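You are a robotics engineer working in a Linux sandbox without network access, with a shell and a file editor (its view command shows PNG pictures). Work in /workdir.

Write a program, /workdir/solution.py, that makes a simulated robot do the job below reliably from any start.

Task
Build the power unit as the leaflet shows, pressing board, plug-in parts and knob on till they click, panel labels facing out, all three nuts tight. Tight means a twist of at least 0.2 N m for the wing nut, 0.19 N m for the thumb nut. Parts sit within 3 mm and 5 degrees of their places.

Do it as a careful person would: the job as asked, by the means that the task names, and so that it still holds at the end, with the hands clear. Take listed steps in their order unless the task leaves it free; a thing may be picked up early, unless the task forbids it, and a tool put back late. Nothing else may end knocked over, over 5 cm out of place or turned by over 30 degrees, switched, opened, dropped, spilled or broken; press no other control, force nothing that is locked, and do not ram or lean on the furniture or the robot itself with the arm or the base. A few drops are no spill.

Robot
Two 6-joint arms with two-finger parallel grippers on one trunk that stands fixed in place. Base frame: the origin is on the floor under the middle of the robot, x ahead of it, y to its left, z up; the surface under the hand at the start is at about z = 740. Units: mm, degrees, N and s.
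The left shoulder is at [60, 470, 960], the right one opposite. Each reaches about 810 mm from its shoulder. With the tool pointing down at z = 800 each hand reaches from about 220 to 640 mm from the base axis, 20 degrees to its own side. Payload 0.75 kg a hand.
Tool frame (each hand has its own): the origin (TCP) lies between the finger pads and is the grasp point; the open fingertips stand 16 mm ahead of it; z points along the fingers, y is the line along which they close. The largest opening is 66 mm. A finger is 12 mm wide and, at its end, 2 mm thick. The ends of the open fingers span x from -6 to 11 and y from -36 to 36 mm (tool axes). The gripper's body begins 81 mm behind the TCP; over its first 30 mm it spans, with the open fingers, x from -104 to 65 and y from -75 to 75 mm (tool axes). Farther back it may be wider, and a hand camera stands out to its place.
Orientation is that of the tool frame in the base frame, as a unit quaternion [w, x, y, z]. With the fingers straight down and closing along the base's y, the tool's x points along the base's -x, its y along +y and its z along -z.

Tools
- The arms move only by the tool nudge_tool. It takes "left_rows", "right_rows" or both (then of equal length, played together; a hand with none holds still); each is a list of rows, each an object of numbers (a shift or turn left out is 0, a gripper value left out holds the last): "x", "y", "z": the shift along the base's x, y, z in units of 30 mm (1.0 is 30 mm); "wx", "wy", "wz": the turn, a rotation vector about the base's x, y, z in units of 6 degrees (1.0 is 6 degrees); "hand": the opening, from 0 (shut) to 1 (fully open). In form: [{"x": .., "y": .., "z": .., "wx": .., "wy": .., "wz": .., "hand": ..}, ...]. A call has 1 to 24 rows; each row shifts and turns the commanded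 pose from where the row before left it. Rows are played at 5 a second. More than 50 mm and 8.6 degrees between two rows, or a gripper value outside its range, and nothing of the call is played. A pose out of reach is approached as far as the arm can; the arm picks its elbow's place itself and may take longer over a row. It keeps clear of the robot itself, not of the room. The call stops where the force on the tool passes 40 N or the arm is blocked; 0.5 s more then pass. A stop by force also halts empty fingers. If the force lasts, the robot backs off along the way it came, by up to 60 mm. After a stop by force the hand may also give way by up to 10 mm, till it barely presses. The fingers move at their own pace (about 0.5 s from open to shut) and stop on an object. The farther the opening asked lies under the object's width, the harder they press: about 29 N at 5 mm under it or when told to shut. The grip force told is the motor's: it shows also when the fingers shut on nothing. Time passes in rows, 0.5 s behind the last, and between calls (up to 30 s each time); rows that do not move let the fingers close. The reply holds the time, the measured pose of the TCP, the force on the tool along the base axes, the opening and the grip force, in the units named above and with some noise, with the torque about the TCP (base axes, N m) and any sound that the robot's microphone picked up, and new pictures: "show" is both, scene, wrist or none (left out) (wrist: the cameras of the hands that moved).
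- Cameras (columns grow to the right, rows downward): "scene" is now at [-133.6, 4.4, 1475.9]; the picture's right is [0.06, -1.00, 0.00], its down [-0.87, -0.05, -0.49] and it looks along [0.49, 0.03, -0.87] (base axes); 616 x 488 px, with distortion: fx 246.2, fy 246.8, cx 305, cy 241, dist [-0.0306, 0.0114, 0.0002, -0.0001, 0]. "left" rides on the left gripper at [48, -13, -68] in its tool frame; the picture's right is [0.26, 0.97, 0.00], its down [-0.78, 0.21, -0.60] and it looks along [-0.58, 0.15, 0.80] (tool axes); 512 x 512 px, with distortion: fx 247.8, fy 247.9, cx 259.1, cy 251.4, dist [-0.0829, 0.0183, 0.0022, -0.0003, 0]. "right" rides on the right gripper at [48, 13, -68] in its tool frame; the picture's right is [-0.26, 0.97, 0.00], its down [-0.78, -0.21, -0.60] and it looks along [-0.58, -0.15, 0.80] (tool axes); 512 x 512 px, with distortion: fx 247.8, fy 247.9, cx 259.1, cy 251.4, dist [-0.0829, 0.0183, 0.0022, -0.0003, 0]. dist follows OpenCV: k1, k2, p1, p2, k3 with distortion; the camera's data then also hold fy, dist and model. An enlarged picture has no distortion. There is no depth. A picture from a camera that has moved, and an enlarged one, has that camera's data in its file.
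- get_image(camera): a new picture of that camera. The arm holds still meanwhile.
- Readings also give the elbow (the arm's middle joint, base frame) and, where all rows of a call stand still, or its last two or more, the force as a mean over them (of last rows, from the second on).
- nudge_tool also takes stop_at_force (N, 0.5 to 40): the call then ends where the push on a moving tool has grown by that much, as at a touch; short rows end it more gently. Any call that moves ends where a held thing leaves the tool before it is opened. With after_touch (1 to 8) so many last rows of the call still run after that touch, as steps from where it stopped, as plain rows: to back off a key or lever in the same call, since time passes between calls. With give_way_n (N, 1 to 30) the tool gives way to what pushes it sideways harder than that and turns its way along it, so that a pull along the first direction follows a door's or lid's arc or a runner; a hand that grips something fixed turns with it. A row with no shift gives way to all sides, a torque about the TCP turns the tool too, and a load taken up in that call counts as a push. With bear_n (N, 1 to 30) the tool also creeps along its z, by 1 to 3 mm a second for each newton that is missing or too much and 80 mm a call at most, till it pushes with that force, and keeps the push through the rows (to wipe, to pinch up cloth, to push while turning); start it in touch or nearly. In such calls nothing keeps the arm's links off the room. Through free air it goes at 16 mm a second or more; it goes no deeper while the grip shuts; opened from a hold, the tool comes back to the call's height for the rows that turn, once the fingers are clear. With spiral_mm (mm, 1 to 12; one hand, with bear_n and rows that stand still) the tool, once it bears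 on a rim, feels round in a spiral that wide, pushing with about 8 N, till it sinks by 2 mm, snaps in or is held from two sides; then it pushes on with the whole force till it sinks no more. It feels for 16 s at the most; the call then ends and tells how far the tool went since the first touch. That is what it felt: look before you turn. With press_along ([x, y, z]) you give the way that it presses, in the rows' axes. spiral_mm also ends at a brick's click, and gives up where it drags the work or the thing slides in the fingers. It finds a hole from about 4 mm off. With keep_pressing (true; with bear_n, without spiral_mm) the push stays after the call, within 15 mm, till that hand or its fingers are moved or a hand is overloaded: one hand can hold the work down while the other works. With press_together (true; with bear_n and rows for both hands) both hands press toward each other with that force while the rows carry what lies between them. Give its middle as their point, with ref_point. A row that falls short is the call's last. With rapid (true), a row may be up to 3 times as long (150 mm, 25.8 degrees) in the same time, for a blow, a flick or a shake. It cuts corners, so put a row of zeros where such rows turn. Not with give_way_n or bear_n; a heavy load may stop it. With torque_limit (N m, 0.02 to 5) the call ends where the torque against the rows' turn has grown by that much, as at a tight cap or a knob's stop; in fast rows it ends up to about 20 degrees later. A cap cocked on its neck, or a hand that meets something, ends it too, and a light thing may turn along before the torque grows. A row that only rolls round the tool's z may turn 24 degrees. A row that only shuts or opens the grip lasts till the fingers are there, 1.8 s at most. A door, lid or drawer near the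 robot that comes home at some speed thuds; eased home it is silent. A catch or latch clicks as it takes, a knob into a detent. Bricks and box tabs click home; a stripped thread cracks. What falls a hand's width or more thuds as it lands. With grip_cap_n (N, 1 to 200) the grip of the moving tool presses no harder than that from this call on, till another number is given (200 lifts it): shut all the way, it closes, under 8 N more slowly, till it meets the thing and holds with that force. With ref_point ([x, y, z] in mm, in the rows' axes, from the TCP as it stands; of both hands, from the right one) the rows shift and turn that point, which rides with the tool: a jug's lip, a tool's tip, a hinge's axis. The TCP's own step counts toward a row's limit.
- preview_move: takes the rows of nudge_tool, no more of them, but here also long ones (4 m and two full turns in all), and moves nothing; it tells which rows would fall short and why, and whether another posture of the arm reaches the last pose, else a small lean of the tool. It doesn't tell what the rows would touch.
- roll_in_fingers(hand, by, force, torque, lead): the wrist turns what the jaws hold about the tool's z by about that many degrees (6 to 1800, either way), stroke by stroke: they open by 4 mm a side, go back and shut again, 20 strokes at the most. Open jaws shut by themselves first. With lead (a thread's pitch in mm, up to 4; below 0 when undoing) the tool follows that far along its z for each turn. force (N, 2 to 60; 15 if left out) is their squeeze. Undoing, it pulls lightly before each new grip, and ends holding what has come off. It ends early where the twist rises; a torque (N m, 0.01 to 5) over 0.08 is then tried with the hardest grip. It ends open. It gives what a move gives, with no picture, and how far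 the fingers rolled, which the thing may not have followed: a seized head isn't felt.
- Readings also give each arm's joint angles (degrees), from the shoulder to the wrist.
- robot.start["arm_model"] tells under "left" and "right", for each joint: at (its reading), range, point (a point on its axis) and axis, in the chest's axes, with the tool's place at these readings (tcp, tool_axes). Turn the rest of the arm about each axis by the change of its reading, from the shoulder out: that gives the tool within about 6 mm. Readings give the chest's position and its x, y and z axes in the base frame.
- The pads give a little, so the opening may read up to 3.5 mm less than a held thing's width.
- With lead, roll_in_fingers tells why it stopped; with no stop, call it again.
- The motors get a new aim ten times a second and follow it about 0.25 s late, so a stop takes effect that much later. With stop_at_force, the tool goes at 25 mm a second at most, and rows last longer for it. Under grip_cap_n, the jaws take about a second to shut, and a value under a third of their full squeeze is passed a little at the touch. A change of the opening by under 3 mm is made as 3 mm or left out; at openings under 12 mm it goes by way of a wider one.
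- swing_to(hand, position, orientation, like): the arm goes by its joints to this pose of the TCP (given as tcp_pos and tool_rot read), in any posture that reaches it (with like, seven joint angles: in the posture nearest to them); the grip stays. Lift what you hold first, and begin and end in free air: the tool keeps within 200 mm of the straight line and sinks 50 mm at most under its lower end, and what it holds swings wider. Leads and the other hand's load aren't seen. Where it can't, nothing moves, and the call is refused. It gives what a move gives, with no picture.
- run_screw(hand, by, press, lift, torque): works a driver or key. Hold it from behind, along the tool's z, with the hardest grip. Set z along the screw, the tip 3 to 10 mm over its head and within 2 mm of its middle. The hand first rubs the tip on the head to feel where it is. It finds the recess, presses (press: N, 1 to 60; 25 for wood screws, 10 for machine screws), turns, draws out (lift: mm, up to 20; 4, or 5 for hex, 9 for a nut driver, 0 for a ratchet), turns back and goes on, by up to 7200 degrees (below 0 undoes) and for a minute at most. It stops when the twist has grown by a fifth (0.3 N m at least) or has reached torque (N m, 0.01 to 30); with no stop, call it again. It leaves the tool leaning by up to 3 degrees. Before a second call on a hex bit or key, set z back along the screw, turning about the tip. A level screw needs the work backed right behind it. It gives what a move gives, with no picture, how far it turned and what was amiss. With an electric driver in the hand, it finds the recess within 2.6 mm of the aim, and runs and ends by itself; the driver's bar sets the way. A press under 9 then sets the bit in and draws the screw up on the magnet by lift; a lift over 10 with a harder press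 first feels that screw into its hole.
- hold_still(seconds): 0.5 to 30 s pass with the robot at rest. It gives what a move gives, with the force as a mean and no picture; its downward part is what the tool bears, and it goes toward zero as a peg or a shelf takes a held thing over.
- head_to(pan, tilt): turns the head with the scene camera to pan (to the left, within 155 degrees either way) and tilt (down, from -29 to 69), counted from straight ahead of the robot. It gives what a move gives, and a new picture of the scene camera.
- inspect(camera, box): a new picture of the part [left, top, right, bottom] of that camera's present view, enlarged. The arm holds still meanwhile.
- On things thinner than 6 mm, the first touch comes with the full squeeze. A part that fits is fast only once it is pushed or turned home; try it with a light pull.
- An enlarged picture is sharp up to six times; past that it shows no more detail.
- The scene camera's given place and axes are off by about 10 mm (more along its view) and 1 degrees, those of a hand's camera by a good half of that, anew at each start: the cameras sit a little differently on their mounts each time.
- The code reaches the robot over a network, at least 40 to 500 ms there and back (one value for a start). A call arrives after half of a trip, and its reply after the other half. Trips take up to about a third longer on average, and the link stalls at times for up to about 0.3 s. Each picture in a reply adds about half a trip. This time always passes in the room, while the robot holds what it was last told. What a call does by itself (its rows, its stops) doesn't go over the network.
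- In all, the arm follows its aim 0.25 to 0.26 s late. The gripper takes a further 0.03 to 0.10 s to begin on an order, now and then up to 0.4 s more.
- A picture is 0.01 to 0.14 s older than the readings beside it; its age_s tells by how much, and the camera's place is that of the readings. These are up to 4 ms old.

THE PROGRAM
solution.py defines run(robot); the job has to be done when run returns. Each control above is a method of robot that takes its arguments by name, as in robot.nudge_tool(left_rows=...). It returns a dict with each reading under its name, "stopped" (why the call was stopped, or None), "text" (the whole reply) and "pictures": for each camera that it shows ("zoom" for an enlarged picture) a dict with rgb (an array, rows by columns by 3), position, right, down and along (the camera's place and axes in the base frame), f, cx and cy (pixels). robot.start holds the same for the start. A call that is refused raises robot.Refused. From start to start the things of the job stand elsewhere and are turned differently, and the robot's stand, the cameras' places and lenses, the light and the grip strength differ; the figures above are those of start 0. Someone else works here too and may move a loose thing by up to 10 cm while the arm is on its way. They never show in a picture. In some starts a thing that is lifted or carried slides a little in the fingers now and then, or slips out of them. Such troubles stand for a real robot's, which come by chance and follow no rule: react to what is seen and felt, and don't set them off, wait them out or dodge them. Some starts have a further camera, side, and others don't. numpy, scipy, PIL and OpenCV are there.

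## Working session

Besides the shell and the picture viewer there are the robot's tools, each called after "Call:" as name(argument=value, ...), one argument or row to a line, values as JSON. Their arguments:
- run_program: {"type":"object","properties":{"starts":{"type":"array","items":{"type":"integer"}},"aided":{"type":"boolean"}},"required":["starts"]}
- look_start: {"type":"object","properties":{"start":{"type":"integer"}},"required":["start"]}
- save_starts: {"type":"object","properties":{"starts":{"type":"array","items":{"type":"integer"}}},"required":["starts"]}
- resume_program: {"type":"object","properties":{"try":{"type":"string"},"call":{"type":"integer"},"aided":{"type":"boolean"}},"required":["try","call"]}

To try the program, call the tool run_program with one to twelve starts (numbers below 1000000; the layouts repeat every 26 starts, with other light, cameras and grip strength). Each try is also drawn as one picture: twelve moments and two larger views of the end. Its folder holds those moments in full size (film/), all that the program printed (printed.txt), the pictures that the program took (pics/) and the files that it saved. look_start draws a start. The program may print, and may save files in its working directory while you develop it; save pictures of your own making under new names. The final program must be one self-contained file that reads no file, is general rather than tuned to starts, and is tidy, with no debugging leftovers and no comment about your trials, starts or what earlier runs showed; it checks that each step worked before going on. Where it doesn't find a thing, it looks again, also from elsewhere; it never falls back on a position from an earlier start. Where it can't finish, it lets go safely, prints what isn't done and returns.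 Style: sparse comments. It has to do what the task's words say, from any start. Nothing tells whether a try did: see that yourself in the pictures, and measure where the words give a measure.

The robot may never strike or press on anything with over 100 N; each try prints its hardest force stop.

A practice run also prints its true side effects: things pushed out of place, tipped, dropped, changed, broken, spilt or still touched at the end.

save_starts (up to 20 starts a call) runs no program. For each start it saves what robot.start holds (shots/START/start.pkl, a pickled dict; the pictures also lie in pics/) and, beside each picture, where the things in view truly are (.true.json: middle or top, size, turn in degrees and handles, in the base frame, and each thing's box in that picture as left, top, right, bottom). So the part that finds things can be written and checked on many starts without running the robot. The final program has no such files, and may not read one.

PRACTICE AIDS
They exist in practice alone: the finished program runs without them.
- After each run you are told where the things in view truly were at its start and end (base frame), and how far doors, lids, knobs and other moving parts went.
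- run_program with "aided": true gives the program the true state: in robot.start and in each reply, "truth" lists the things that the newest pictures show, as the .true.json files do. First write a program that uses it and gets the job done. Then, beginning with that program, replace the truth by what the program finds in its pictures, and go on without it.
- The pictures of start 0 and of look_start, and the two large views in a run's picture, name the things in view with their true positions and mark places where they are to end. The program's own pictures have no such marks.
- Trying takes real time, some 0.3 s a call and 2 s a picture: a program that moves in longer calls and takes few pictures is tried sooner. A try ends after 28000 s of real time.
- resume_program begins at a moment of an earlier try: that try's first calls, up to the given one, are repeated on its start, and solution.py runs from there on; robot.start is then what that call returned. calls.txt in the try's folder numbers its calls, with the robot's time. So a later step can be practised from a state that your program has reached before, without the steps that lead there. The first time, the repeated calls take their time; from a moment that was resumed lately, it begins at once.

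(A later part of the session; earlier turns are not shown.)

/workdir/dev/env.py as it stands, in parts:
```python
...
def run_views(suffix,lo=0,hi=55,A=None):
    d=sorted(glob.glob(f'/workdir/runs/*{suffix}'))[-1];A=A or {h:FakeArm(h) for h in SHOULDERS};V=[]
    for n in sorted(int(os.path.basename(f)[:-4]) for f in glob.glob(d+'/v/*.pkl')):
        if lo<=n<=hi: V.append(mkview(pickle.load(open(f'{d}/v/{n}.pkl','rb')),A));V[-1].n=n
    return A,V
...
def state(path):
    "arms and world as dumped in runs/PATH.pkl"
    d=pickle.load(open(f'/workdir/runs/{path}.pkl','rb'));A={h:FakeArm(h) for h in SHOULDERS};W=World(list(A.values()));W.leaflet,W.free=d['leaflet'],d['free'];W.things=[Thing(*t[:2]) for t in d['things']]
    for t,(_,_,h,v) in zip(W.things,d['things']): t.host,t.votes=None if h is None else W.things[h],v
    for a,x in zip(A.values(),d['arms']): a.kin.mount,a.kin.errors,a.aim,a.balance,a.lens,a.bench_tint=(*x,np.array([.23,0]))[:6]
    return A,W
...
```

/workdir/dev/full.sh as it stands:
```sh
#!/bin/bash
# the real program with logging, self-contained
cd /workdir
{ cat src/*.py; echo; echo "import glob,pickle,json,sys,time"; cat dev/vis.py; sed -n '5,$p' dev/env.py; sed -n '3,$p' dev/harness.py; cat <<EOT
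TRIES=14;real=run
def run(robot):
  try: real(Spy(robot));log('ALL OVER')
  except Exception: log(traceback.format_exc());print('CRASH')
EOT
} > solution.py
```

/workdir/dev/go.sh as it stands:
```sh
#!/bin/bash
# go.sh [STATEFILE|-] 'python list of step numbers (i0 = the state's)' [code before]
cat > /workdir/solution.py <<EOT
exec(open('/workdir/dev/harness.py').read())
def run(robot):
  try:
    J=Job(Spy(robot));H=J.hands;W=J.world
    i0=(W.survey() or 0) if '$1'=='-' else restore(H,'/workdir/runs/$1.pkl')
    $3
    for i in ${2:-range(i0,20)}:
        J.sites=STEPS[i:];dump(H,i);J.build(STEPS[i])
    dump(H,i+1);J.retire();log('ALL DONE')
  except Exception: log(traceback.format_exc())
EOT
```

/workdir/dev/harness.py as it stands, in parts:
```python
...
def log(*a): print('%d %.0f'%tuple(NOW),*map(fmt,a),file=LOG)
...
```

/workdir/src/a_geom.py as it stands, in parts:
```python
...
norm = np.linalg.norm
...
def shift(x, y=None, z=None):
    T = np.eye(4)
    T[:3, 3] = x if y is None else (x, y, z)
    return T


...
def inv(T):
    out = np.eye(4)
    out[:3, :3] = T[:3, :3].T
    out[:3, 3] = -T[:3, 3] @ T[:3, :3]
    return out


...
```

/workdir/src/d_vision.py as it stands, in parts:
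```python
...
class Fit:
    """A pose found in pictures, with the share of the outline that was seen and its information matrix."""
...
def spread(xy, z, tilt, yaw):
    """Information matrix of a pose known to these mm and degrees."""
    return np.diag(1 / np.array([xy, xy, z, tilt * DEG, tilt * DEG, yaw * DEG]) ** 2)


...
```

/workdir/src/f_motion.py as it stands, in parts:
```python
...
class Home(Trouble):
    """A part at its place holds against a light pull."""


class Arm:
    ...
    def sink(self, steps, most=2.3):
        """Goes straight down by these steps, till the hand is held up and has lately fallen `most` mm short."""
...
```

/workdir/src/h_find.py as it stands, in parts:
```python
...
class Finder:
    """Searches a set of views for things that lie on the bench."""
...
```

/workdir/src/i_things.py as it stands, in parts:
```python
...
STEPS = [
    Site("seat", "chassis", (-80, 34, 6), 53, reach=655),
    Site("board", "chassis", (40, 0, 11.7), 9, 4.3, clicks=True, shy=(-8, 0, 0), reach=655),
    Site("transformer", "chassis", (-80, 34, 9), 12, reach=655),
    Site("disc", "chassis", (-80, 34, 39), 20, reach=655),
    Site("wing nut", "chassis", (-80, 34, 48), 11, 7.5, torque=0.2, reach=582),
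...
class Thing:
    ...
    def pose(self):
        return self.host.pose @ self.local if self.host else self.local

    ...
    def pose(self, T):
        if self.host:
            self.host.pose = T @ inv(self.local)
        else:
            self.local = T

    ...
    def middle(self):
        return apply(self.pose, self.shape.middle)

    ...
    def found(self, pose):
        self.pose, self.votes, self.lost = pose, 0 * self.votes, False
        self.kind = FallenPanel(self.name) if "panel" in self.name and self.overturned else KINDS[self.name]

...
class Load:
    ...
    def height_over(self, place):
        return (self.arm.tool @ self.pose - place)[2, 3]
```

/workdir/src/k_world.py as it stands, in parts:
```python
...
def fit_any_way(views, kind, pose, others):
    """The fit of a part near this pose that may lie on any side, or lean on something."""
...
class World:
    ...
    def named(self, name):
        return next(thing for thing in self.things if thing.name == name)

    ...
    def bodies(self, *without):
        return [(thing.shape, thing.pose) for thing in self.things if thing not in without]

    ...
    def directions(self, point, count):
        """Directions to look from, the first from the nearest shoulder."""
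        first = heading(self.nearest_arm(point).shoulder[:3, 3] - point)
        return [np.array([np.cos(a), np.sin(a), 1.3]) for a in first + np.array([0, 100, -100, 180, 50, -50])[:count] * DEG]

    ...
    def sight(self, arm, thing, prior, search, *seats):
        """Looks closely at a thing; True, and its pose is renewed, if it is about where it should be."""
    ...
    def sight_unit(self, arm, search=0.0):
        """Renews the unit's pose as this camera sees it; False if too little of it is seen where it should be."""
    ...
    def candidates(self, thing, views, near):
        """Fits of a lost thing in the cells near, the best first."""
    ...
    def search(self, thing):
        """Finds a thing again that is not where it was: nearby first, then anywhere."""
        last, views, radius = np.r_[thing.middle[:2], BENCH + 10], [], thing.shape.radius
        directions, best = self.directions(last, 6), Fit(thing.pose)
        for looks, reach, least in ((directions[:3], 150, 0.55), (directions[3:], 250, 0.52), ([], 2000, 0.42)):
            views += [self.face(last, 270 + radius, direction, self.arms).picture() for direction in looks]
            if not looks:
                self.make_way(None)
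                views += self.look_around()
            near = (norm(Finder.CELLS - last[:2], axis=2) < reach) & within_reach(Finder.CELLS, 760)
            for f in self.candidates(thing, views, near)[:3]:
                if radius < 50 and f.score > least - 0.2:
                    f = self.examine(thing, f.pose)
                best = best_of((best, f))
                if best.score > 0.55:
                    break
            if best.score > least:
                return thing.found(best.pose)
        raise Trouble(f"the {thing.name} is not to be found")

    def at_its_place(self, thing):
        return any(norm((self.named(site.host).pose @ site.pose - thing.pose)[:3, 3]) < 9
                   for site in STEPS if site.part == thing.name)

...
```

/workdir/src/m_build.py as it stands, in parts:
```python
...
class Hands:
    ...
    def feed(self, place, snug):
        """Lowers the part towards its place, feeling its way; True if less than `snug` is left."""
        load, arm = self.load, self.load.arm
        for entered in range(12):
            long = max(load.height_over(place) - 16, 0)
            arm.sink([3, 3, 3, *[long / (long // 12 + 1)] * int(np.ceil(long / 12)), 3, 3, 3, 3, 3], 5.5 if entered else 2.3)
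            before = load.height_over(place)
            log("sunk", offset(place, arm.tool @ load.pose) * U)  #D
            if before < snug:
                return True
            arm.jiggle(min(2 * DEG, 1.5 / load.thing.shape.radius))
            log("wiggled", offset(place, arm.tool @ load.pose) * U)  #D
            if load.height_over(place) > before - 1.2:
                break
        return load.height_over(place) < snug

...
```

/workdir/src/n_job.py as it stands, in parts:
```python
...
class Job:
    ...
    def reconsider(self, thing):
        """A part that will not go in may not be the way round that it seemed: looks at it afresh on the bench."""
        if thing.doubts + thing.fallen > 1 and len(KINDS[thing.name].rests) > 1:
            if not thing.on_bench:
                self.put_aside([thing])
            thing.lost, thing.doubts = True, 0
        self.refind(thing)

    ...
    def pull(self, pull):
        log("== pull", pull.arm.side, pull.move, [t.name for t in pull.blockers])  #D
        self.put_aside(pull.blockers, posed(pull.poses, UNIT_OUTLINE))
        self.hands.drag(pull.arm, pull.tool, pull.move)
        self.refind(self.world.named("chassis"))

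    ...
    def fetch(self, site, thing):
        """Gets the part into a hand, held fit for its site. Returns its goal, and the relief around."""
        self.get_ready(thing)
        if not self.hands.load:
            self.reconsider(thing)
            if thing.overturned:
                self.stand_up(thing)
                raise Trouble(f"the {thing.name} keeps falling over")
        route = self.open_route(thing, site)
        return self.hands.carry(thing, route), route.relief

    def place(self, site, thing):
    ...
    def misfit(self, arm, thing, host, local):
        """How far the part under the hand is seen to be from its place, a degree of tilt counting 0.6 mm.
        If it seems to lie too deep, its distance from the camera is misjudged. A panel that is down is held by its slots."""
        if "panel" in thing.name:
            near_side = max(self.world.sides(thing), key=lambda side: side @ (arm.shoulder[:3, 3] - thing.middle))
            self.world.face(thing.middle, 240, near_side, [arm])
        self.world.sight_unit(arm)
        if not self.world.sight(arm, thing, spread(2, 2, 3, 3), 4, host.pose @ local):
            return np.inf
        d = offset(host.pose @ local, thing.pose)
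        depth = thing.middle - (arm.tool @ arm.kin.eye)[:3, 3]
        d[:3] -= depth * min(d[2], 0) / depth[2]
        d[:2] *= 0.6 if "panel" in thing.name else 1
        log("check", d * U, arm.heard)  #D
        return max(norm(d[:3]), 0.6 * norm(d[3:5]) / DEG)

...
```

```bash
cd /workdir && python3 - <<'EOF'
import glob,re,collections
import numpy as np
# statistics of feeds with a second sinking round
for d in sorted(glob.glob('runs/05[015]_*')+glob.glob('runs/049_*')):
    part=None;seq=[]
    for l in open(d+'/log.txt'):
        w=l.split()
        if 'STATE' in l: part=' '.join(w[5:])
        if len(w)>2 and w[2] in('sunk','wiggled'):
            seq.append(w[2][0]+w[5])
        elif seq and 'TEXT' not in l:
            if len(seq)>2 and (float(seq[-1][1:])<-1.5 or 'nut' in part): print(d[-12:],part,' '.join(seq))
            seq=[]
EOF
```

```text
049_start316 thumb nut s10.5 w7.6 s5.4
050_start330 wing nut s10.3 w7.3 s4.7
050_start336 disc s18.0 w16.1 s-2.2
050_start341 fuse s7.6 w6.0 s-2.5
050_start341 thumb nut s13.1 w7.9 s6.0
050_start343 wing nut s9.2 w4.5 s4.3
050_start347 thumb nut s14.3 w8.7 s8.7
050_start355 thumb nut s13.0 w10.5 s6.3
050_start358 thumb nut s11.8 w8.8 s-4.5
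051_start365 thumb nut s11.7 w7.4 s5.3
051_start375 wing nut s13.1 w7.9 s7.5
051_start376 thumb nut s12.2 w7.6 s5.6
051_start386 wing nut s10.4 w6.9 s4.9
051_start386 fuse s6.4 w4.9 s-3.2
051_start386 thumb nut s11.2 w9.0 s5.5
055_start393 thumb nut s11.9 w9.7 s-4.8
055_start395 thumb nut s10.6 w6.8 s-2.6
055_start396 thumb nut s11.8 w9.5 s-4.8
055_start397 thumb nut s11.1 w8.7 s-3.4
055_start398 fuse s7.8 w6.3 s-3.7
055_start403 thumb nut s11.9 w9.3 s-4.2
```

```bash
cd /workdir && python3 - <<'EOF'
def sub(p,old,new):
    s=open(p).read(); assert s.count(old)==1,(p,old); open(p,'w').write(s.replace(old,new))
sub('src/m_build.py','''            long = max(load.height_over(place) - 16, 0)
            arm.sink([3, 3, 3, *[long / (long // 12 + 1)] * int(np.ceil(long / 12)), 3, 3, 3, 3, 3], 5.5 if entered else 2.3)
''','''            long, firmly = max(load.height_over(place) - 16, 0), entered and load.height_over(place) > snug + 3
            arm.sink([3, 3, 3, *[long / (long // 12 + 1)] * int(np.ceil(long / 12)), 3, 3, 3, 3, 3], 5.5 if firmly else 2.3)
''')
sub('src/k_world.py','''        directions, best = self.directions(last, 6), Fit(thing.pose)
''','''        directions, best = self.directions(last, 6), Fit(thing.pose)
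        thing.fallen |= self.at_its_place(thing)
''')
sub('src/k_world.py','''                return thing.found(best.pose)
        raise''','''                return thing.found(best.pose)
        thing.fallen = True
        raise''')
sub('src/n_job.py','''            self.reconsider(thing)
            if thing.overturned:''','''            if site.torque and self.world.at_its_place(thing):
                raise Home(f"the {thing.name} is on its thread")
            self.reconsider(thing)
            if thing.overturned:''')
sub('src/f_motion.py','''    """A part at its place holds against a light pull."""''','''    """A part turns out to be fast at its place."""''')
EOF
cat > /tmp/t1.py <<'EOF'
exec(open('/workdir/dev/env.py').read())
def log(*a): print(*a)
A,W=state('055_start396/state1281')
_,V=run_views('055_start396',1319,1326,A)
print([v.n for v in V])
ch=W.named('chassis')
nut=min([t for t in W.things if t.name=='thumb nut'],key=lambda t:norm(t.middle-ch.middle))
nut.pose=ch.pose@STEPS[18].pose@shift(3,0,-4.8);print(W.at_its_place(nut))
nut.fallen=True
near=(norm(Finder.CELLS-nut.middle[:2],axis=2)<150)
t=time.time();F=W.candidates(nut,V,near);print(time.time()-t)
f=fit_any_way(V,nut.kind,F[0].pose,W.bodies(nut));print(f.score,(inv(ch.pose)@f.pose)[:3])
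EOF
python3 /tmp/t1.py
```

```text
[1321, 1323, 1326]
True
search thumb nut [(0.15, 437, 427, 753), (0.09, 433, 405, 753), (0.11, 514, 411, 753), (0.09, 487, 407, 753), (0.71, 420, 348, 820)]
1.3896987438201904
0.8317880348494933 [[   0.95    0.32    0.01 -130.01]
 [  -0.32    0.95   -0.     -9.48]
 [  -0.01   -0.      1.     75.14]]
```

```bash
cd /workdir && python3 - <<'EOF'
def sub(p,old,new):
    s=open(p).read(); assert s.count(old)==1,(p,old); open(p,'w').write(s.replace(old,new))
sub('src/n_job.py','''        self.world.sight_unit(arm)
        if not self.world.sight(arm, thing, spread(2, 2, 3, 3), 4, host.pose @ local):
            return np.inf
''','''        unit_seen = self.world.sight_unit(arm)
        if not self.world.sight(arm, thing, spread(2, 2, 3, 3), 4, host.pose @ local):
            self.world.named("chassis").lost |= not unit_seen
            return np.inf
''')
EOF
python3 dev/lint.py | tail -2
for s in 381 395 403; do echo == $s; grep -B8 -A3 "TROUBLE" runs/055_start$s/log.txt | grep -v "votes\|search\|examine" | cut -c1-150 | head -70; done
```

```text
name? set() unused set()
2853 lines; long: 0
== 381
661 875 #### STATE 6 capacitor
663 878 sight capacitor 0.77 0.70 462 [0.3 0.2 -0.0 0.3 -0.1 0.0]
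663 878 evidence [291.1 173.6 219.8 46.0] [42.5 -5.7 26.6 -14.0]
663 878 == pick capacitor 11.61 left 26.00 47.77
665 881 sight capacitor 0.75 0.62 432 [-0.5 -0.3 0.8 0.0 -0.1 -0.3]
669 886 at [-1.4 0.2 -0.7 0.1 0.0 -0.1]
670 887 grip 0.00 22.70
671 888 !!! TROUBLE a poor grip on the capacitor
673 891 == pick capacitor 11.60 left 26.00 47.75
675 893 sight capacitor 0.64 0.62 451 [5.4 -17.7 0.1 -0.3 0.0 -22.0]
675 893 !!! TROUBLE no way to grip the capacitor and bring it there
676 895 freeing 77 23 609.41
676 895 == pull left [0.0 110.0 0.0] []
678 928 unit 0.72 405 [0.3 -0.2 -0.5 0.2 0.2 -0.1]
== 395
193 301   TEXT heard: snap
193 301 push 14 [-1.8 -1.7 0.3 0.9 0.1 0.5] [6.1 -3.9 5.9]
197 306 unit 0.69 411 [-0.5 0.1 -0.3 -0.3 -0.1 -0.2]
198 306 sight board 0.91 0.58 597 [0.1 0.1 -0.3 -0.5 -0.1 0.1]
198 306 check [-1.4 -1.9 0.5 0.7 0.1 0.8] heard: snap
198 306 #### STATE 2 transformer
198 306 == pick transformer 1.27 left 54 20.02
200 311 sight transformer 0.06 0.25 587 [0.6 0.3 -0.0 0.0 0.0 -0.6]
200 311 !!! TROUBLE the transformer is not where it was
217 347 == pick transformer 1.28 left 54 19.89
--
1245 1805 held 0.57 358 [-0.0 0.0 -0.0 -0.0 -0.0 -0.0] 12.80
1246 1808   TEXT heard: snap
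1246 1808 push 20 [-0.9 -1.5 0.9 0.3 1.5 -0.0] [-17.5 7.5 5.1]
1250 1813 unit 0.64 453 [0.0 -0.4 0.0 0.0 0.2 0.2]
1251 1813 sight terminal block 0.51 0.87 546 [0.3 0.8 -0.8 0.5 -1.3 0.1]
1251 1813 check [-0.5 -0.7 0.4 0.9 0.1 -0.1] heard: snap
1251 1813 #### STATE 13 fan
1254 1820 sight fan 0.21 0.36 576 [-25.3 22.9 6.6 60.9 66.4 -0.2]
1254 1820 !!! TROUBLE the fan is not where it was
1273 1867 evidence [81.7 97.4 81.7 143.6 81.7 97.4 81.7 143.6] [0.0 -11.3 0.0 -5.1 0.0 -11.0 0.0 -4.6]
1273 1867 evidence [74.2 92.8 74.2 130.4 74.2 92.8 74.2 130.4] [0.0 -11.7 0.0 1.5 0.0 -11.5 0.0 1.5]
--
1445 2108 check [-0.1 -0.4 0.0 -0.1 0.0 0.8] 
1445 2108 #### STATE 16 lid
1447 2112 unit 0.80 383 [-0.2 -0.1 1.3 -0.6 0.1 0.6]
1447 2112 == pick lid 0.04 left 13 0.82
1449 2118 sight lid 0.98 0.96 514 [-0.2 0.0 -0.3 -0.1 -0.1 0.0]
1453 2123 at [-0.3 -1.2 0.1 0.0 -0.1 -0.1]
1454 2125 grip 12.50 31.50
1455 2127   TEXT stopped in row 3 (left hand): the held thing left the tool; the commanded pose is now the measured one
1455 2127 !!! TROUBLE the left arm fell short (stopped in row 3 (left hand): the held thing left the tool; the commanded pose is now the measured one)
1464 2148 unit 0.73 401 [-0.4 0.3 0.6 0.2 0.1 0.0]
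1464 2148 == pick lid 0.04 left 13 0.83
--
1593 2309 down [0.5 -0.5 0.1 0.2 0.2 -0.5]
1596 2313 == pick thumb nut 0.01 left 25.50 0.81
1599 2321 sight thumb nut 0.81 0.68 494 [0.5 -2.1 -0.4 0.1 0.1 0.0]
1603 2326 at [0.5 1.2 -0.8 0.0 -0.0 -0.2]
1604 2328 grip 23.30 32.20
1606 2329 held 0.75 517 [0.1 -0.1 0.0 0.1 0.1 0.0] 23.30
1606 2329 put 0.01 True [451.8 84.6 810.2]
1607 2332   TEXT heard: thud | stopped in row 8 (left hand): the held thing left the tool; the commanded pose is now the measured one
1607 2332 !!! TROUBLE the left arm fell short (stopped in row 8 (left hand): the held thing left the tool; the commanded pose is now the measured one)
== 403
117 181 grip 44.80 32.30
119 182 held 0.91 668 [-0.1 0.2 -0.4 -0.3 -0.1 0.1] 44.80
119 182 put 1.00 False [456.0 268.0 740.0]
121 185 held 0.86 665 [0.0 0.0 0.0 -0.0 0.0 0.0] 44.80
126 190 down [-0.2 -0.4 0.6 -0.1 0.2 0.5]
129 194 == pick board 4.88 right 22 39.93
132 201 sight board 0.86 0.54 580 [-0.5 0.2 -0.5 -0.1 -0.1 0.1]
138 207 at [-1.1 -0.7 3.3 -0.7 0.1 0.2]
138 207 !!! TROUBLE the fingers do not get down round the board
140 210 == pick board 5.36 right 22 30.03
143 217 sight board 0.91 0.62 530 [0.9 -0.4 -0.1 0.1 0.1 0.2]
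148 222 at [1.7 1.0 -1.7 0.4 -0.4 0.1]
--
289 379 drag 163.63 2.59 [0.1 -2.0 0.5 0.4 0.5 0.0] 5.20
290 380 drag 170.02 2.49 [0.1 -2.0 0.5 0.2 0.6 -0.4] 5.20
291 381 drag 175.56 2.61 [0.1 -1.8 0.5 0.2 0.4 -0.5] 5.20
292 382 drag 181.29 2.68 [0.1 -1.5 0.4 0.2 0.5 -0.2] 5.20
296 386 unit 0.69 499 [-3.7 -4.0 0.0 -0.0 -0.2 -2.9]
296 386 == pick wing nut 1.20 right 34.00 10.08
299 393 sight wing nut 0.85 0.52 558 [0.4 -0.3 -0.9 0.0 -0.0 0.2]
304 399 at [1.5 -0.1 4.4 0.5 -0.6 0.4]
304 399 !!! TROUBLE the fingers do not get down round the wing nut
306 402 == pick wing nut 1.26 right 34.00 10.12
309 409 sight wing nut 0.90 0.63 527 [-0.7 -0.5 -0.7 -0.0 0.2 -0.1]
313 413 at [-0.9 0.3 1.5 0.2 0.5 0.2]
```

```bash
cd /workdir && bash dev/go.sh 055_start396/state1281 '[18,19]' "ch=W.named('chassis');nut=min([t for t in W.things if t.name=='thumb nut'],key=lambda t:norm(t.middle-ch.middle));nut.pose=ch.pose@STEPS[18].pose@shift(0,3,-4.8);nut.doubts=1;ch.lost=True;NOW[0]=1312;[a.picture() for a in H.arms];J.recover()"; cat solution.py | head -12
```

```text
exec(open('/workdir/dev/harness.py').read())
def run(robot):
  try:
    J=Job(Spy(robot));H=J.hands;W=J.world
    i0=(W.survey() or 0) if '055_start396/state1281'=='-' else restore(H,'/workdir/runs/055_start396/state1281.pkl')
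    ch=W.named('chassis');nut=min([t for t in W.things if t.name=='thumb nut'],key=lambda t:norm(t.middle-ch.middle));nut.pose=ch.pose@STEPS[18].pose@shift(0,3,-4.8);nut.doubts=1;ch.lost=True;NOW[0]=1312;[a.picture() for a in H.arms];J.recover()
    for i in [18,19]:
        J.sites=STEPS[i:];dump(H,i);J.build(STEPS[i])
    dump(H,i+1);J.retire();log('ALL DONE')
  except Exception: log(traceback.format_exc())
```

Call:
resume_program(
  try="055_start396",
  call=1312,
)

```text
start 396: the program ran to its end; ended at 2541 s after 413 calls; force stops 1, the hardest at 40 N; side effects: wj unit nut1 is still touched; picture: runs/056_start396/film.png
truly, at the start (base frame, mm): unit chassis middle [430.0, 217.0, 781.0], turned -87.0 degrees; white transformer seat middle [262.0, 315.0, 747.0], turned -96.0 degrees; ring transformer middle [260.0, 193.0, 755.0], turned -24.0 degrees; clamp disc middle [251.0, 54.0, 744.0], turned 158.0 degrees; case fan middle [474.0, -262.0, 765.0], turned -120.0 degrees; white front panel middle [490.0, 505.0, 775.0], turned -90.0 degrees; black rear panel middle [530.0, 505.0, 775.0], turned -90.0 degrees; unit lid middle [324.0, 518.0, 753.0], turned 78.0 degrees; main board middle [667.0, -115.0, 752.0], turned -125.0 degrees; blue capacitor middle [584.0, 140.0, 752.0], turned -42.0 degrees; blue capacitor middle [232.0, -268.0, 752.0], turned 34.0 degrees; yellow choke middle [465.0, -47.0, 751.0], turned -101.0 degrees; red relay middle [554.0, -301.0, 751.0], turned 89.0 degrees; black heat sink middle [602.0, 61.0, 756.0], turned 83.0 degrees; white fuse middle [276.0, -25.0, 755.0], turned -90.0 degrees; white fuse middle [312.0, -25.0, 755.0], turned -90.0 degrees
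truly, at the end (base frame, mm): unit chassis middle [430.0, 319.0, 793.0], turned -92.0 degrees; ring transformer middle [482.0, 399.0, 784.0], turned -77.0 degrees; case fan middle [407.0, 400.0, 791.0], turned -92.0 degrees; white front panel middle [370.0, 320.0, 788.0], turned -92.0 degrees; unit lid middle [445.0, 313.0, 833.0], turned -92.0 degrees; main board middle [443.0, 280.0, 772.0], turned -92.0 degrees; black heat sink middle [482.0, 245.0, 775.0], turned 89.0 degrees; thumb nut middle [458.0, 448.0, 866.0], turned 116.0 degrees; thumb nut middle [248.0, -173.0, 747.0], turned -178.0 degrees; orange knob middle [394.0, 245.0, 826.0], turned -50.0 degrees; green terminal plug middle [344.0, 254.0, 763.0], turned -92.0 degrees; leaflet middle [757.0, 233.0, 873.0], turned -91.0 degrees
```

```bash
cd /workdir; cut -c1-170 runs/056_start396/log.txt | head -30; head -12 runs/056_start396/trace.txt
```

```text
1315 1671 #### STATE 18 thumb nut
1323 1688 search chassis [(0.68, 428, 314, 788)]
1323 1688 == pick thumb nut 3.96 left 25.50 0.87
1325 1691 sight thumb nut 0.40 0.03 108 [8.7 -0.9 13.0 -70.8 76.1 -88.7]
1325 1691 !!! TROUBLE the thumb nut is not where it was
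1333 1706 search thumb nut [(0.14, 343, 284, 749)]
1340 1719 search thumb nut [(0.56, 486, 582, 753), (0.19, 556, 539, 747)]
1349 1737 examine thumb nut 0.07 [481.0 590.6 750.0] [9.6 1.0 2.4]
1404 1844 search thumb nut [(0.48, 786, -377, 749), (0.4, 783, -393, 748), (0.37, 803, -364, 748)]
1412 1857 examine thumb nut 0.36 [794.0 -374.0 749.3] [9.8 1.4 -1.4]
1420 1883 examine thumb nut 0.35 [780.8 -393.5 751.8] [9.7 1.9 -1.7]
1428 1910 examine thumb nut 0.34 [814.4 -362.7 747.2] [9.9 1.4 -0.4]
1428 1910 !!! TROUBLE the thumb nut is not to be found
1437 1943 search thumb nut [(0.1, 341, 277, 746), (0.14, 344, 282, 753), (0.14, 345, 279, 760)]
1444 1956 search thumb nut [(0.23, 551, 536, 747), (0.16, 544, 552, 753), (0.67, 482, 583, 753), (0.68, 480, 571, 760), (0.15, 349, 276, 777)]
1453 1975 examine thumb nut 0.07 [481.2 570.5 749.2] [9.1 1.9 3.6]
1462 2012 examine thumb nut 0.08 [488.6 587.0 750.6] [9.5 1.1 2.8]
1517 2116 search thumb nut [(0.47, 791, -375, 748), (0.44, 786, -393, 747), (0.35, 809, -367, 745), (0.65, 482, 583, 753), (0.46, 488, 570, 758), (0.65, 481, 571, 760), (
1526 2138 examine thumb nut 0.07 [482.0 570.3 750.3] [9.3 0.6 3.6]
1535 2177 examine thumb nut 0.08 [480.5 590.5 749.8] [9.3 2.3 3.0]
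1544 2211 examine thumb nut 0.59 [448.3 439.6 846.9] [0.3 -1.1 9.9]
1544 2211 == aside thumb nut
1544 2211 == pick thumb nut 0.98 left 25.50 6.36
1546 2238 sight thumb nut 0.80 0.23 500 [0.4 -0.6 -0.0 -0.0 0.0 -4.8]
1550 2242 at [-0.3 -0.6 -0.4 -0.0 -0.1 0.2]
1551 2244 grip 23.50 31.10
1553 2245 held 0.66 548 [0.1 0.2 -0.1 0.1 -0.3 0.1] 23.50
1553 2245 put 0.92 False [408.0 544.0 740.0]
1555 2249 held 0.51 547 [0.0 0.0 -0.0 0.0 -0.0 0.0] 23.50
1561 2255 down [-2.7 -0.6 -1.4 0.0 0.2 0.3]
1315 l 6 [33.3 201.5 -32.9] [464.0 547.6 826.6] [8.0 26.6 96.3 5.7 62.0 -11.2] [-7.7 -1.2 0.7] 30.8
1316 l 15 [-151.7 -15.6 212.1] [319.3 533.5 1035.1] [14.6 -19.1 111.8 -1.6 82.1 31.2] [5.9 0.8 1.3] 65.8
1318 l 4 [-16.4 -62.9 -17.0] [301.0 468.3 1023.1] [-0.1 -20.0 114.9 -0.2 85.4 0.2] [2.3 0.0 1.7] 65.8
1319 r 13 [23.1 449.3 -54.4] [334.8 -14.7 963.8] [54.2 16.6 88.3 14.0 48.6 -24.8] [-4.9 -7.7 -0.7] 66.0
1321 r 13 [-22.4 -451.0 54.0] [309.2 -467.1 1020.4] [0.3 -20.3 115.4 -0.4 85.0 0.3] [0.3 0.6 -3.7] 66.0
1322 l 18 [186.0 -86.7 32.9] [490.6 386.6 1050.4] [-7.5 18.7 64.1 -8.8 99.0 112.3] [-10.0 1.2 -4.9] 65.8
1324 l 7 [-53.5 -37.9 -203.3] [435.4 350.4 851.5] [-18.9 16.3 107.1 1.1 54.1 71.6] [1.0 1.1 3.3] 55.8
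1326 l 2 [2.9 -0.5 6.4] [434.9 349.8 851.0] [-18.9 16.3 107.2 1.0 54.0 72.2] [-2.8 0.9 -0.7] 55.8
1327 l 10 [-92.4 40.4 66.7] [345.6 383.7 920.1] [-15.5 -12.2 128.8 -2.8 51.5 18.4] [6.0 -1.5 0.9] 65.8
1329 l 14 [50.5 -130.1 -1.7] [397.3 258.6 919.2] [-37.5 11.8 99.9 11.3 67.7 -99.6] [-5.8 4.4 -0.3] 65.8
1332 l 26 [75.7 183.8 0.0] [469.7 437.9 919.8] [-0.8 16.4 93.0 -8.6 73.6 123.3] [-7.1 0.2 -0.1] 65.8
1334 l 8 [52.5 -54.8 0.1] [524.9 384.9 920.6] [-9.4 31.1 69.2 -3.1 86.5 157.7] [-10.2 1.3 -1.0] 65.8
```

```bash
cd /workdir && bash dev/go.sh 055_start396/state1281 '[18]' "ch=W.named('chassis');nut=min([t for t in W.things if t.name=='thumb nut'],key=lambda t:norm(t.middle-ch.middle));nut.pose=ch.pose@STEPS[18].pose@shift(0,3,-4.8);nut.doubts=1;ch.lost=True;NOW[0]=1312;[a.picture() for a in H.arms];a=H.arms[0];q0=np.array([-18.5,20.2,110.3,1.4,46.1,-6.6])*DEG;q=a.kin.joints(raised(a.kin.tool(q0),36));a.aim=q+a.lead(q,np.sign(q-q0));J.recover()"
```

```text
(no output)
```

Call:
resume_program(
  try="055_start396",
  call=1312,
)

```text
start 396: the program ran to its end; ended at 2251 s after 336 calls; force stops 0; side effects: none; picture: runs/057_start396/film.png
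truly, at the start (base frame, mm): unit chassis middle [430.0, 217.0, 781.0], turned -87.0 degrees; white transformer seat middle [262.0, 315.0, 747.0], turned -96.0 degrees; ring transformer middle [260.0, 193.0, 755.0], turned -24.0 degrees; clamp disc middle [251.0, 54.0, 744.0], turned 158.0 degrees; case fan middle [474.0, -262.0, 765.0], turned -120.0 degrees; white front panel middle [490.0, 505.0, 775.0], turned -90.0 degrees; black rear panel middle [530.0, 505.0, 775.0], turned -90.0 degrees; unit lid middle [324.0, 518.0, 753.0], turned 78.0 degrees; main board middle [667.0, -115.0, 752.0], turned -125.0 degrees; blue capacitor middle [584.0, 140.0, 752.0], turned -42.0 degrees; blue capacitor middle [232.0, -268.0, 752.0], turned 34.0 degrees; yellow choke middle [465.0, -47.0, 751.0], turned -101.0 degrees; red relay middle [554.0, -301.0, 751.0], turned 89.0 degrees; black heat sink middle [602.0, 61.0, 756.0], turned 83.0 degrees; white fuse middle [276.0, -25.0, 755.0], turned -90.0 degrees; white fuse middle [312.0, -25.0, 755.0], turned -90.0 degrees
truly, at the end (base frame, mm): unit chassis middle [421.0, 220.0, 781.0], turned -84.0 degrees; white front panel middle [361.0, 213.0, 777.0], turned -84.0 degrees; unit lid middle [435.0, 222.0, 821.0], turned -84.0 degrees; thumb nut middle [421.0, 347.0, 817.0], turned -48.0 degrees; thumb nut middle [248.0, -173.0, 747.0], turned -178.0 degrees; orange knob middle [395.0, 147.0, 822.0], turned -42.0 degrees; green terminal plug middle [345.0, 141.0, 758.0], turned -84.0 degrees
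```

```bash
cd /workdir; grep -v "twist\|readings" runs/057_start396/log.txt | cut -c1-170 | head -24; tail -5 runs/057_start396/log.txt
```

```text
1316 1672 #### STATE 18 thumb nut
1324 1687 search chassis [(0.83, 418, 222, 787)]
1324 1687 == pick thumb nut 0.00 left 25.50 0.87
1326 1692 sight thumb nut 0.18 0.87 352 [-4.6 8.2 12.3 -42.0 -92.8 82.7]
1326 1692 !!! TROUBLE the thumb nut is not where it was
1334 1706 search thumb nut [(0.15, 430, 420, 753), (0.0, 431, 401, 753)]
1341 1720 search thumb nut [(0.08, 465, 380, 753), (0.0, 346, 322, 753)]
1396 1807 search thumb nut [(0.45, 780, -382, 752), (0.41, 799, -370, 750), (0.05, 436, 365, 747), (0.0, 384, 348, 753)]
1404 1820 examine thumb nut 0.33 [787.0 -383.5 749.5] [9.8 1.2 -1.5]
1412 1849 examine thumb nut 0.34 [799.4 -369.5 748.4] [9.9 1.4 -0.7]
1412 1849 !!! TROUBLE the thumb nut is not to be found
1421 1883 search thumb nut [(0.14, 428, 421, 753), (0.06, 426, 402, 753), (0.1, 500, 411, 753), (0.82, 417, 349, 823)]
1430 1901 examine thumb nut 0.62 [417.3 348.6 822.8] [-0.1 -0.0 10.0]
1433 1931 sight thumb nut 0.48 0.87 576 [0.4 -1.6 -0.0 0.0 -0.0 -1.3]
1433 1931 nut [-124.4 0.2 76.2]
1438 1937 at [0.0 -0.8 0.1 0.3 -0.3 -0.1]
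1439 1938 grip 23.20 30.90
1461 1974 sight thumb nut 0.52 0.87 563 [-0.3 -0.1 -0.0 -0.0 -0.1 0.6]
1461 1974 nut [-126.0 -0.3 75.4]
1466 1980 at [0.3 -1.2 0.4 -0.0 0.1 0.1]
1467 1982 grip 24.00 30.90
1489 2019 sight thumb nut 0.52 0.87 568 [-0.0 -0.4 -0.1 0.0 -0.1 0.7]
1489 2019 nut [-125.6 -0.1 74.5]
1494 2025 at [0.2 -0.6 0.3 0.0 -0.3 -0.4]
1641 2241 readings [42.0 35.0 31.0 28.0] 0.03
1642 2242 readings [42.0 35.0 31.0 28.0 25.0] 0.03
1642 2242 twist 0.29 23.50
1645 2246 #### STATE 19 thumb nut
1646 2251 ALL DONE
```

```bash
cd /workdir && sed -i 's/thing.fallen |= self.at_its_place(thing)/thing.fallen |= not thing.on_bench/' src/k_world.py && cat dev/nm.py | cut -c1-260 && python3 dev/nm.py 055 | cut -c1-420
```

```text
# near misses of a batch
import glob,re,sys,collections,numpy as np
S=collections.defaultdict(list)
for d in sorted(glob.glob(f'runs/{sys.argv[1]}_*')):
    k=d.split('start')[1];nm='';tw=[];rd=[]
    for l in list(open(d+'/log.txt'))+['0 0 #### STATE 20 end']:
        w=l.split()
        if len(w)<4: continue
        n=w[0];v=[np.array(x.split(),float) for x in re.findall(r'\[([-\d. ]+)\]',l)]
        if '#### STATE' in l:
            if tw: S['twist '+nm[:5]].append((round(max(tw),2),k,sum(t>.19 for t in tw)))
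            nm=' '.join(w[5:]);tw=[]
        m=re.match(r'\d+ \d+ (.{3,5}) +(\d+)(?:/(\d+))?$',l.rstrip())
        if m and not nm:
            S['survey'].append((int(m[2]),k,m[1]))
            if m[3] and m[1] not in('capac','thumb'): S['margin'].append((int(m[2])-int(m[3]),k,m[1]))
        if w[2]=='sight': x=re.search(r'(\d\.\d\d) (\d\.\d\d) (\d+)',l);S['sight'].append((float(x[1]),k,n,w[3]))
        if w[2] in('held','unit'): S[w[2]].append((float(w[3]),k,n,nm[:5]))
        if w[2]=='panel': S['panel'].append((min(map(float,w[3:5])),k,n))
        if w[2]=='check': S['check'].append((-round(max(np.linalg.norm(v[0][:3]),.6*np.linalg.norm(v[0][3:5])),1),k,n,nm[:5]))
        if w[2]=='twist': tw.append(float(w[3]))
        if w[2] in('push','press'): S[w[2]].append((-int(w[3]),k,nm[:5]))
for k,v in S.items(): v.sort();print(k,len(v),' '.join(':'.join(map(str,x)) for x in v[:7]))
survey 276 59:398:thumb 60:391:heat  65:391:board 65:391:board 65:400:board 65:400:board 66:396:capac
margin 82 11:375:rack 15:399:wing  19:400:wing  20:391:wing  23:393:fan 23:399:rack 25:375:fan
sight 1085 0.0:399:661:capacitor 0.03:393:193:wing 0.04:398:726:heat 0.06:395:200:transformer 0.08:397:654:capacitor 0.12:400:764:capacitor 0.14:396:1314:thumb
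held 1205 0.37:391:1307:knob 0.38:403:1121:termi 0.39:393:1257:knob 0.4:396:993:termi 0.41:393:1259:knob 0.43:391:1028:termi 0.45:393:1239:knob
unit 808 0.0:375:1179:lid 0.0:375:1183:lid 0.0:375:1204:lid 0.0:381:1283:lid 0.0:381:1287:lid 0.0:381:1304:lid 0.0:390:1127:lid
check 241 -7.2:381:1410:thumb -7.0:391:1715:thumb -6.6:397:1555:thumb -6.5:381:1682:thumb -6.1:375:1553:thumb -6.1:391:1371:thumb -6.1:403:1740:thumb
push 300 -26:375:choke -26:375:heat  -26:375:termi -26:381:board -26:381:relay -26:390:capac -26:393:capac
twist wing  12 0.29:393:3 0.29:395:2 0.29:397:2 0.3:375:3 0.31:391:2 0.31:398:2 0.32:403:1
panel 24 0.64:393:1090 0.67:395:1420 0.68:391:1124 0.72:395:1376 0.72:400:1260 0.73:390:1080 0.78:396:1106
twist thumb 22 0.24:393:4 0.25:375:4 0.25:393:4 0.25:400:5 0.26:381:3 0.26:399:3 0.26:399:5
press 5 -18:396:knob -18:399:heat  -12:395:relay -12:396:knob -12:399:heat 
```

```bash
cd /workdir && python3 dev/lint.py | tail -2 && bash dev/full.sh && rm -rf bak/src_ctx16 && cp -r src bak/src_ctx16
```

```text
name? set() unused set()
2853 lines; long: 0
```

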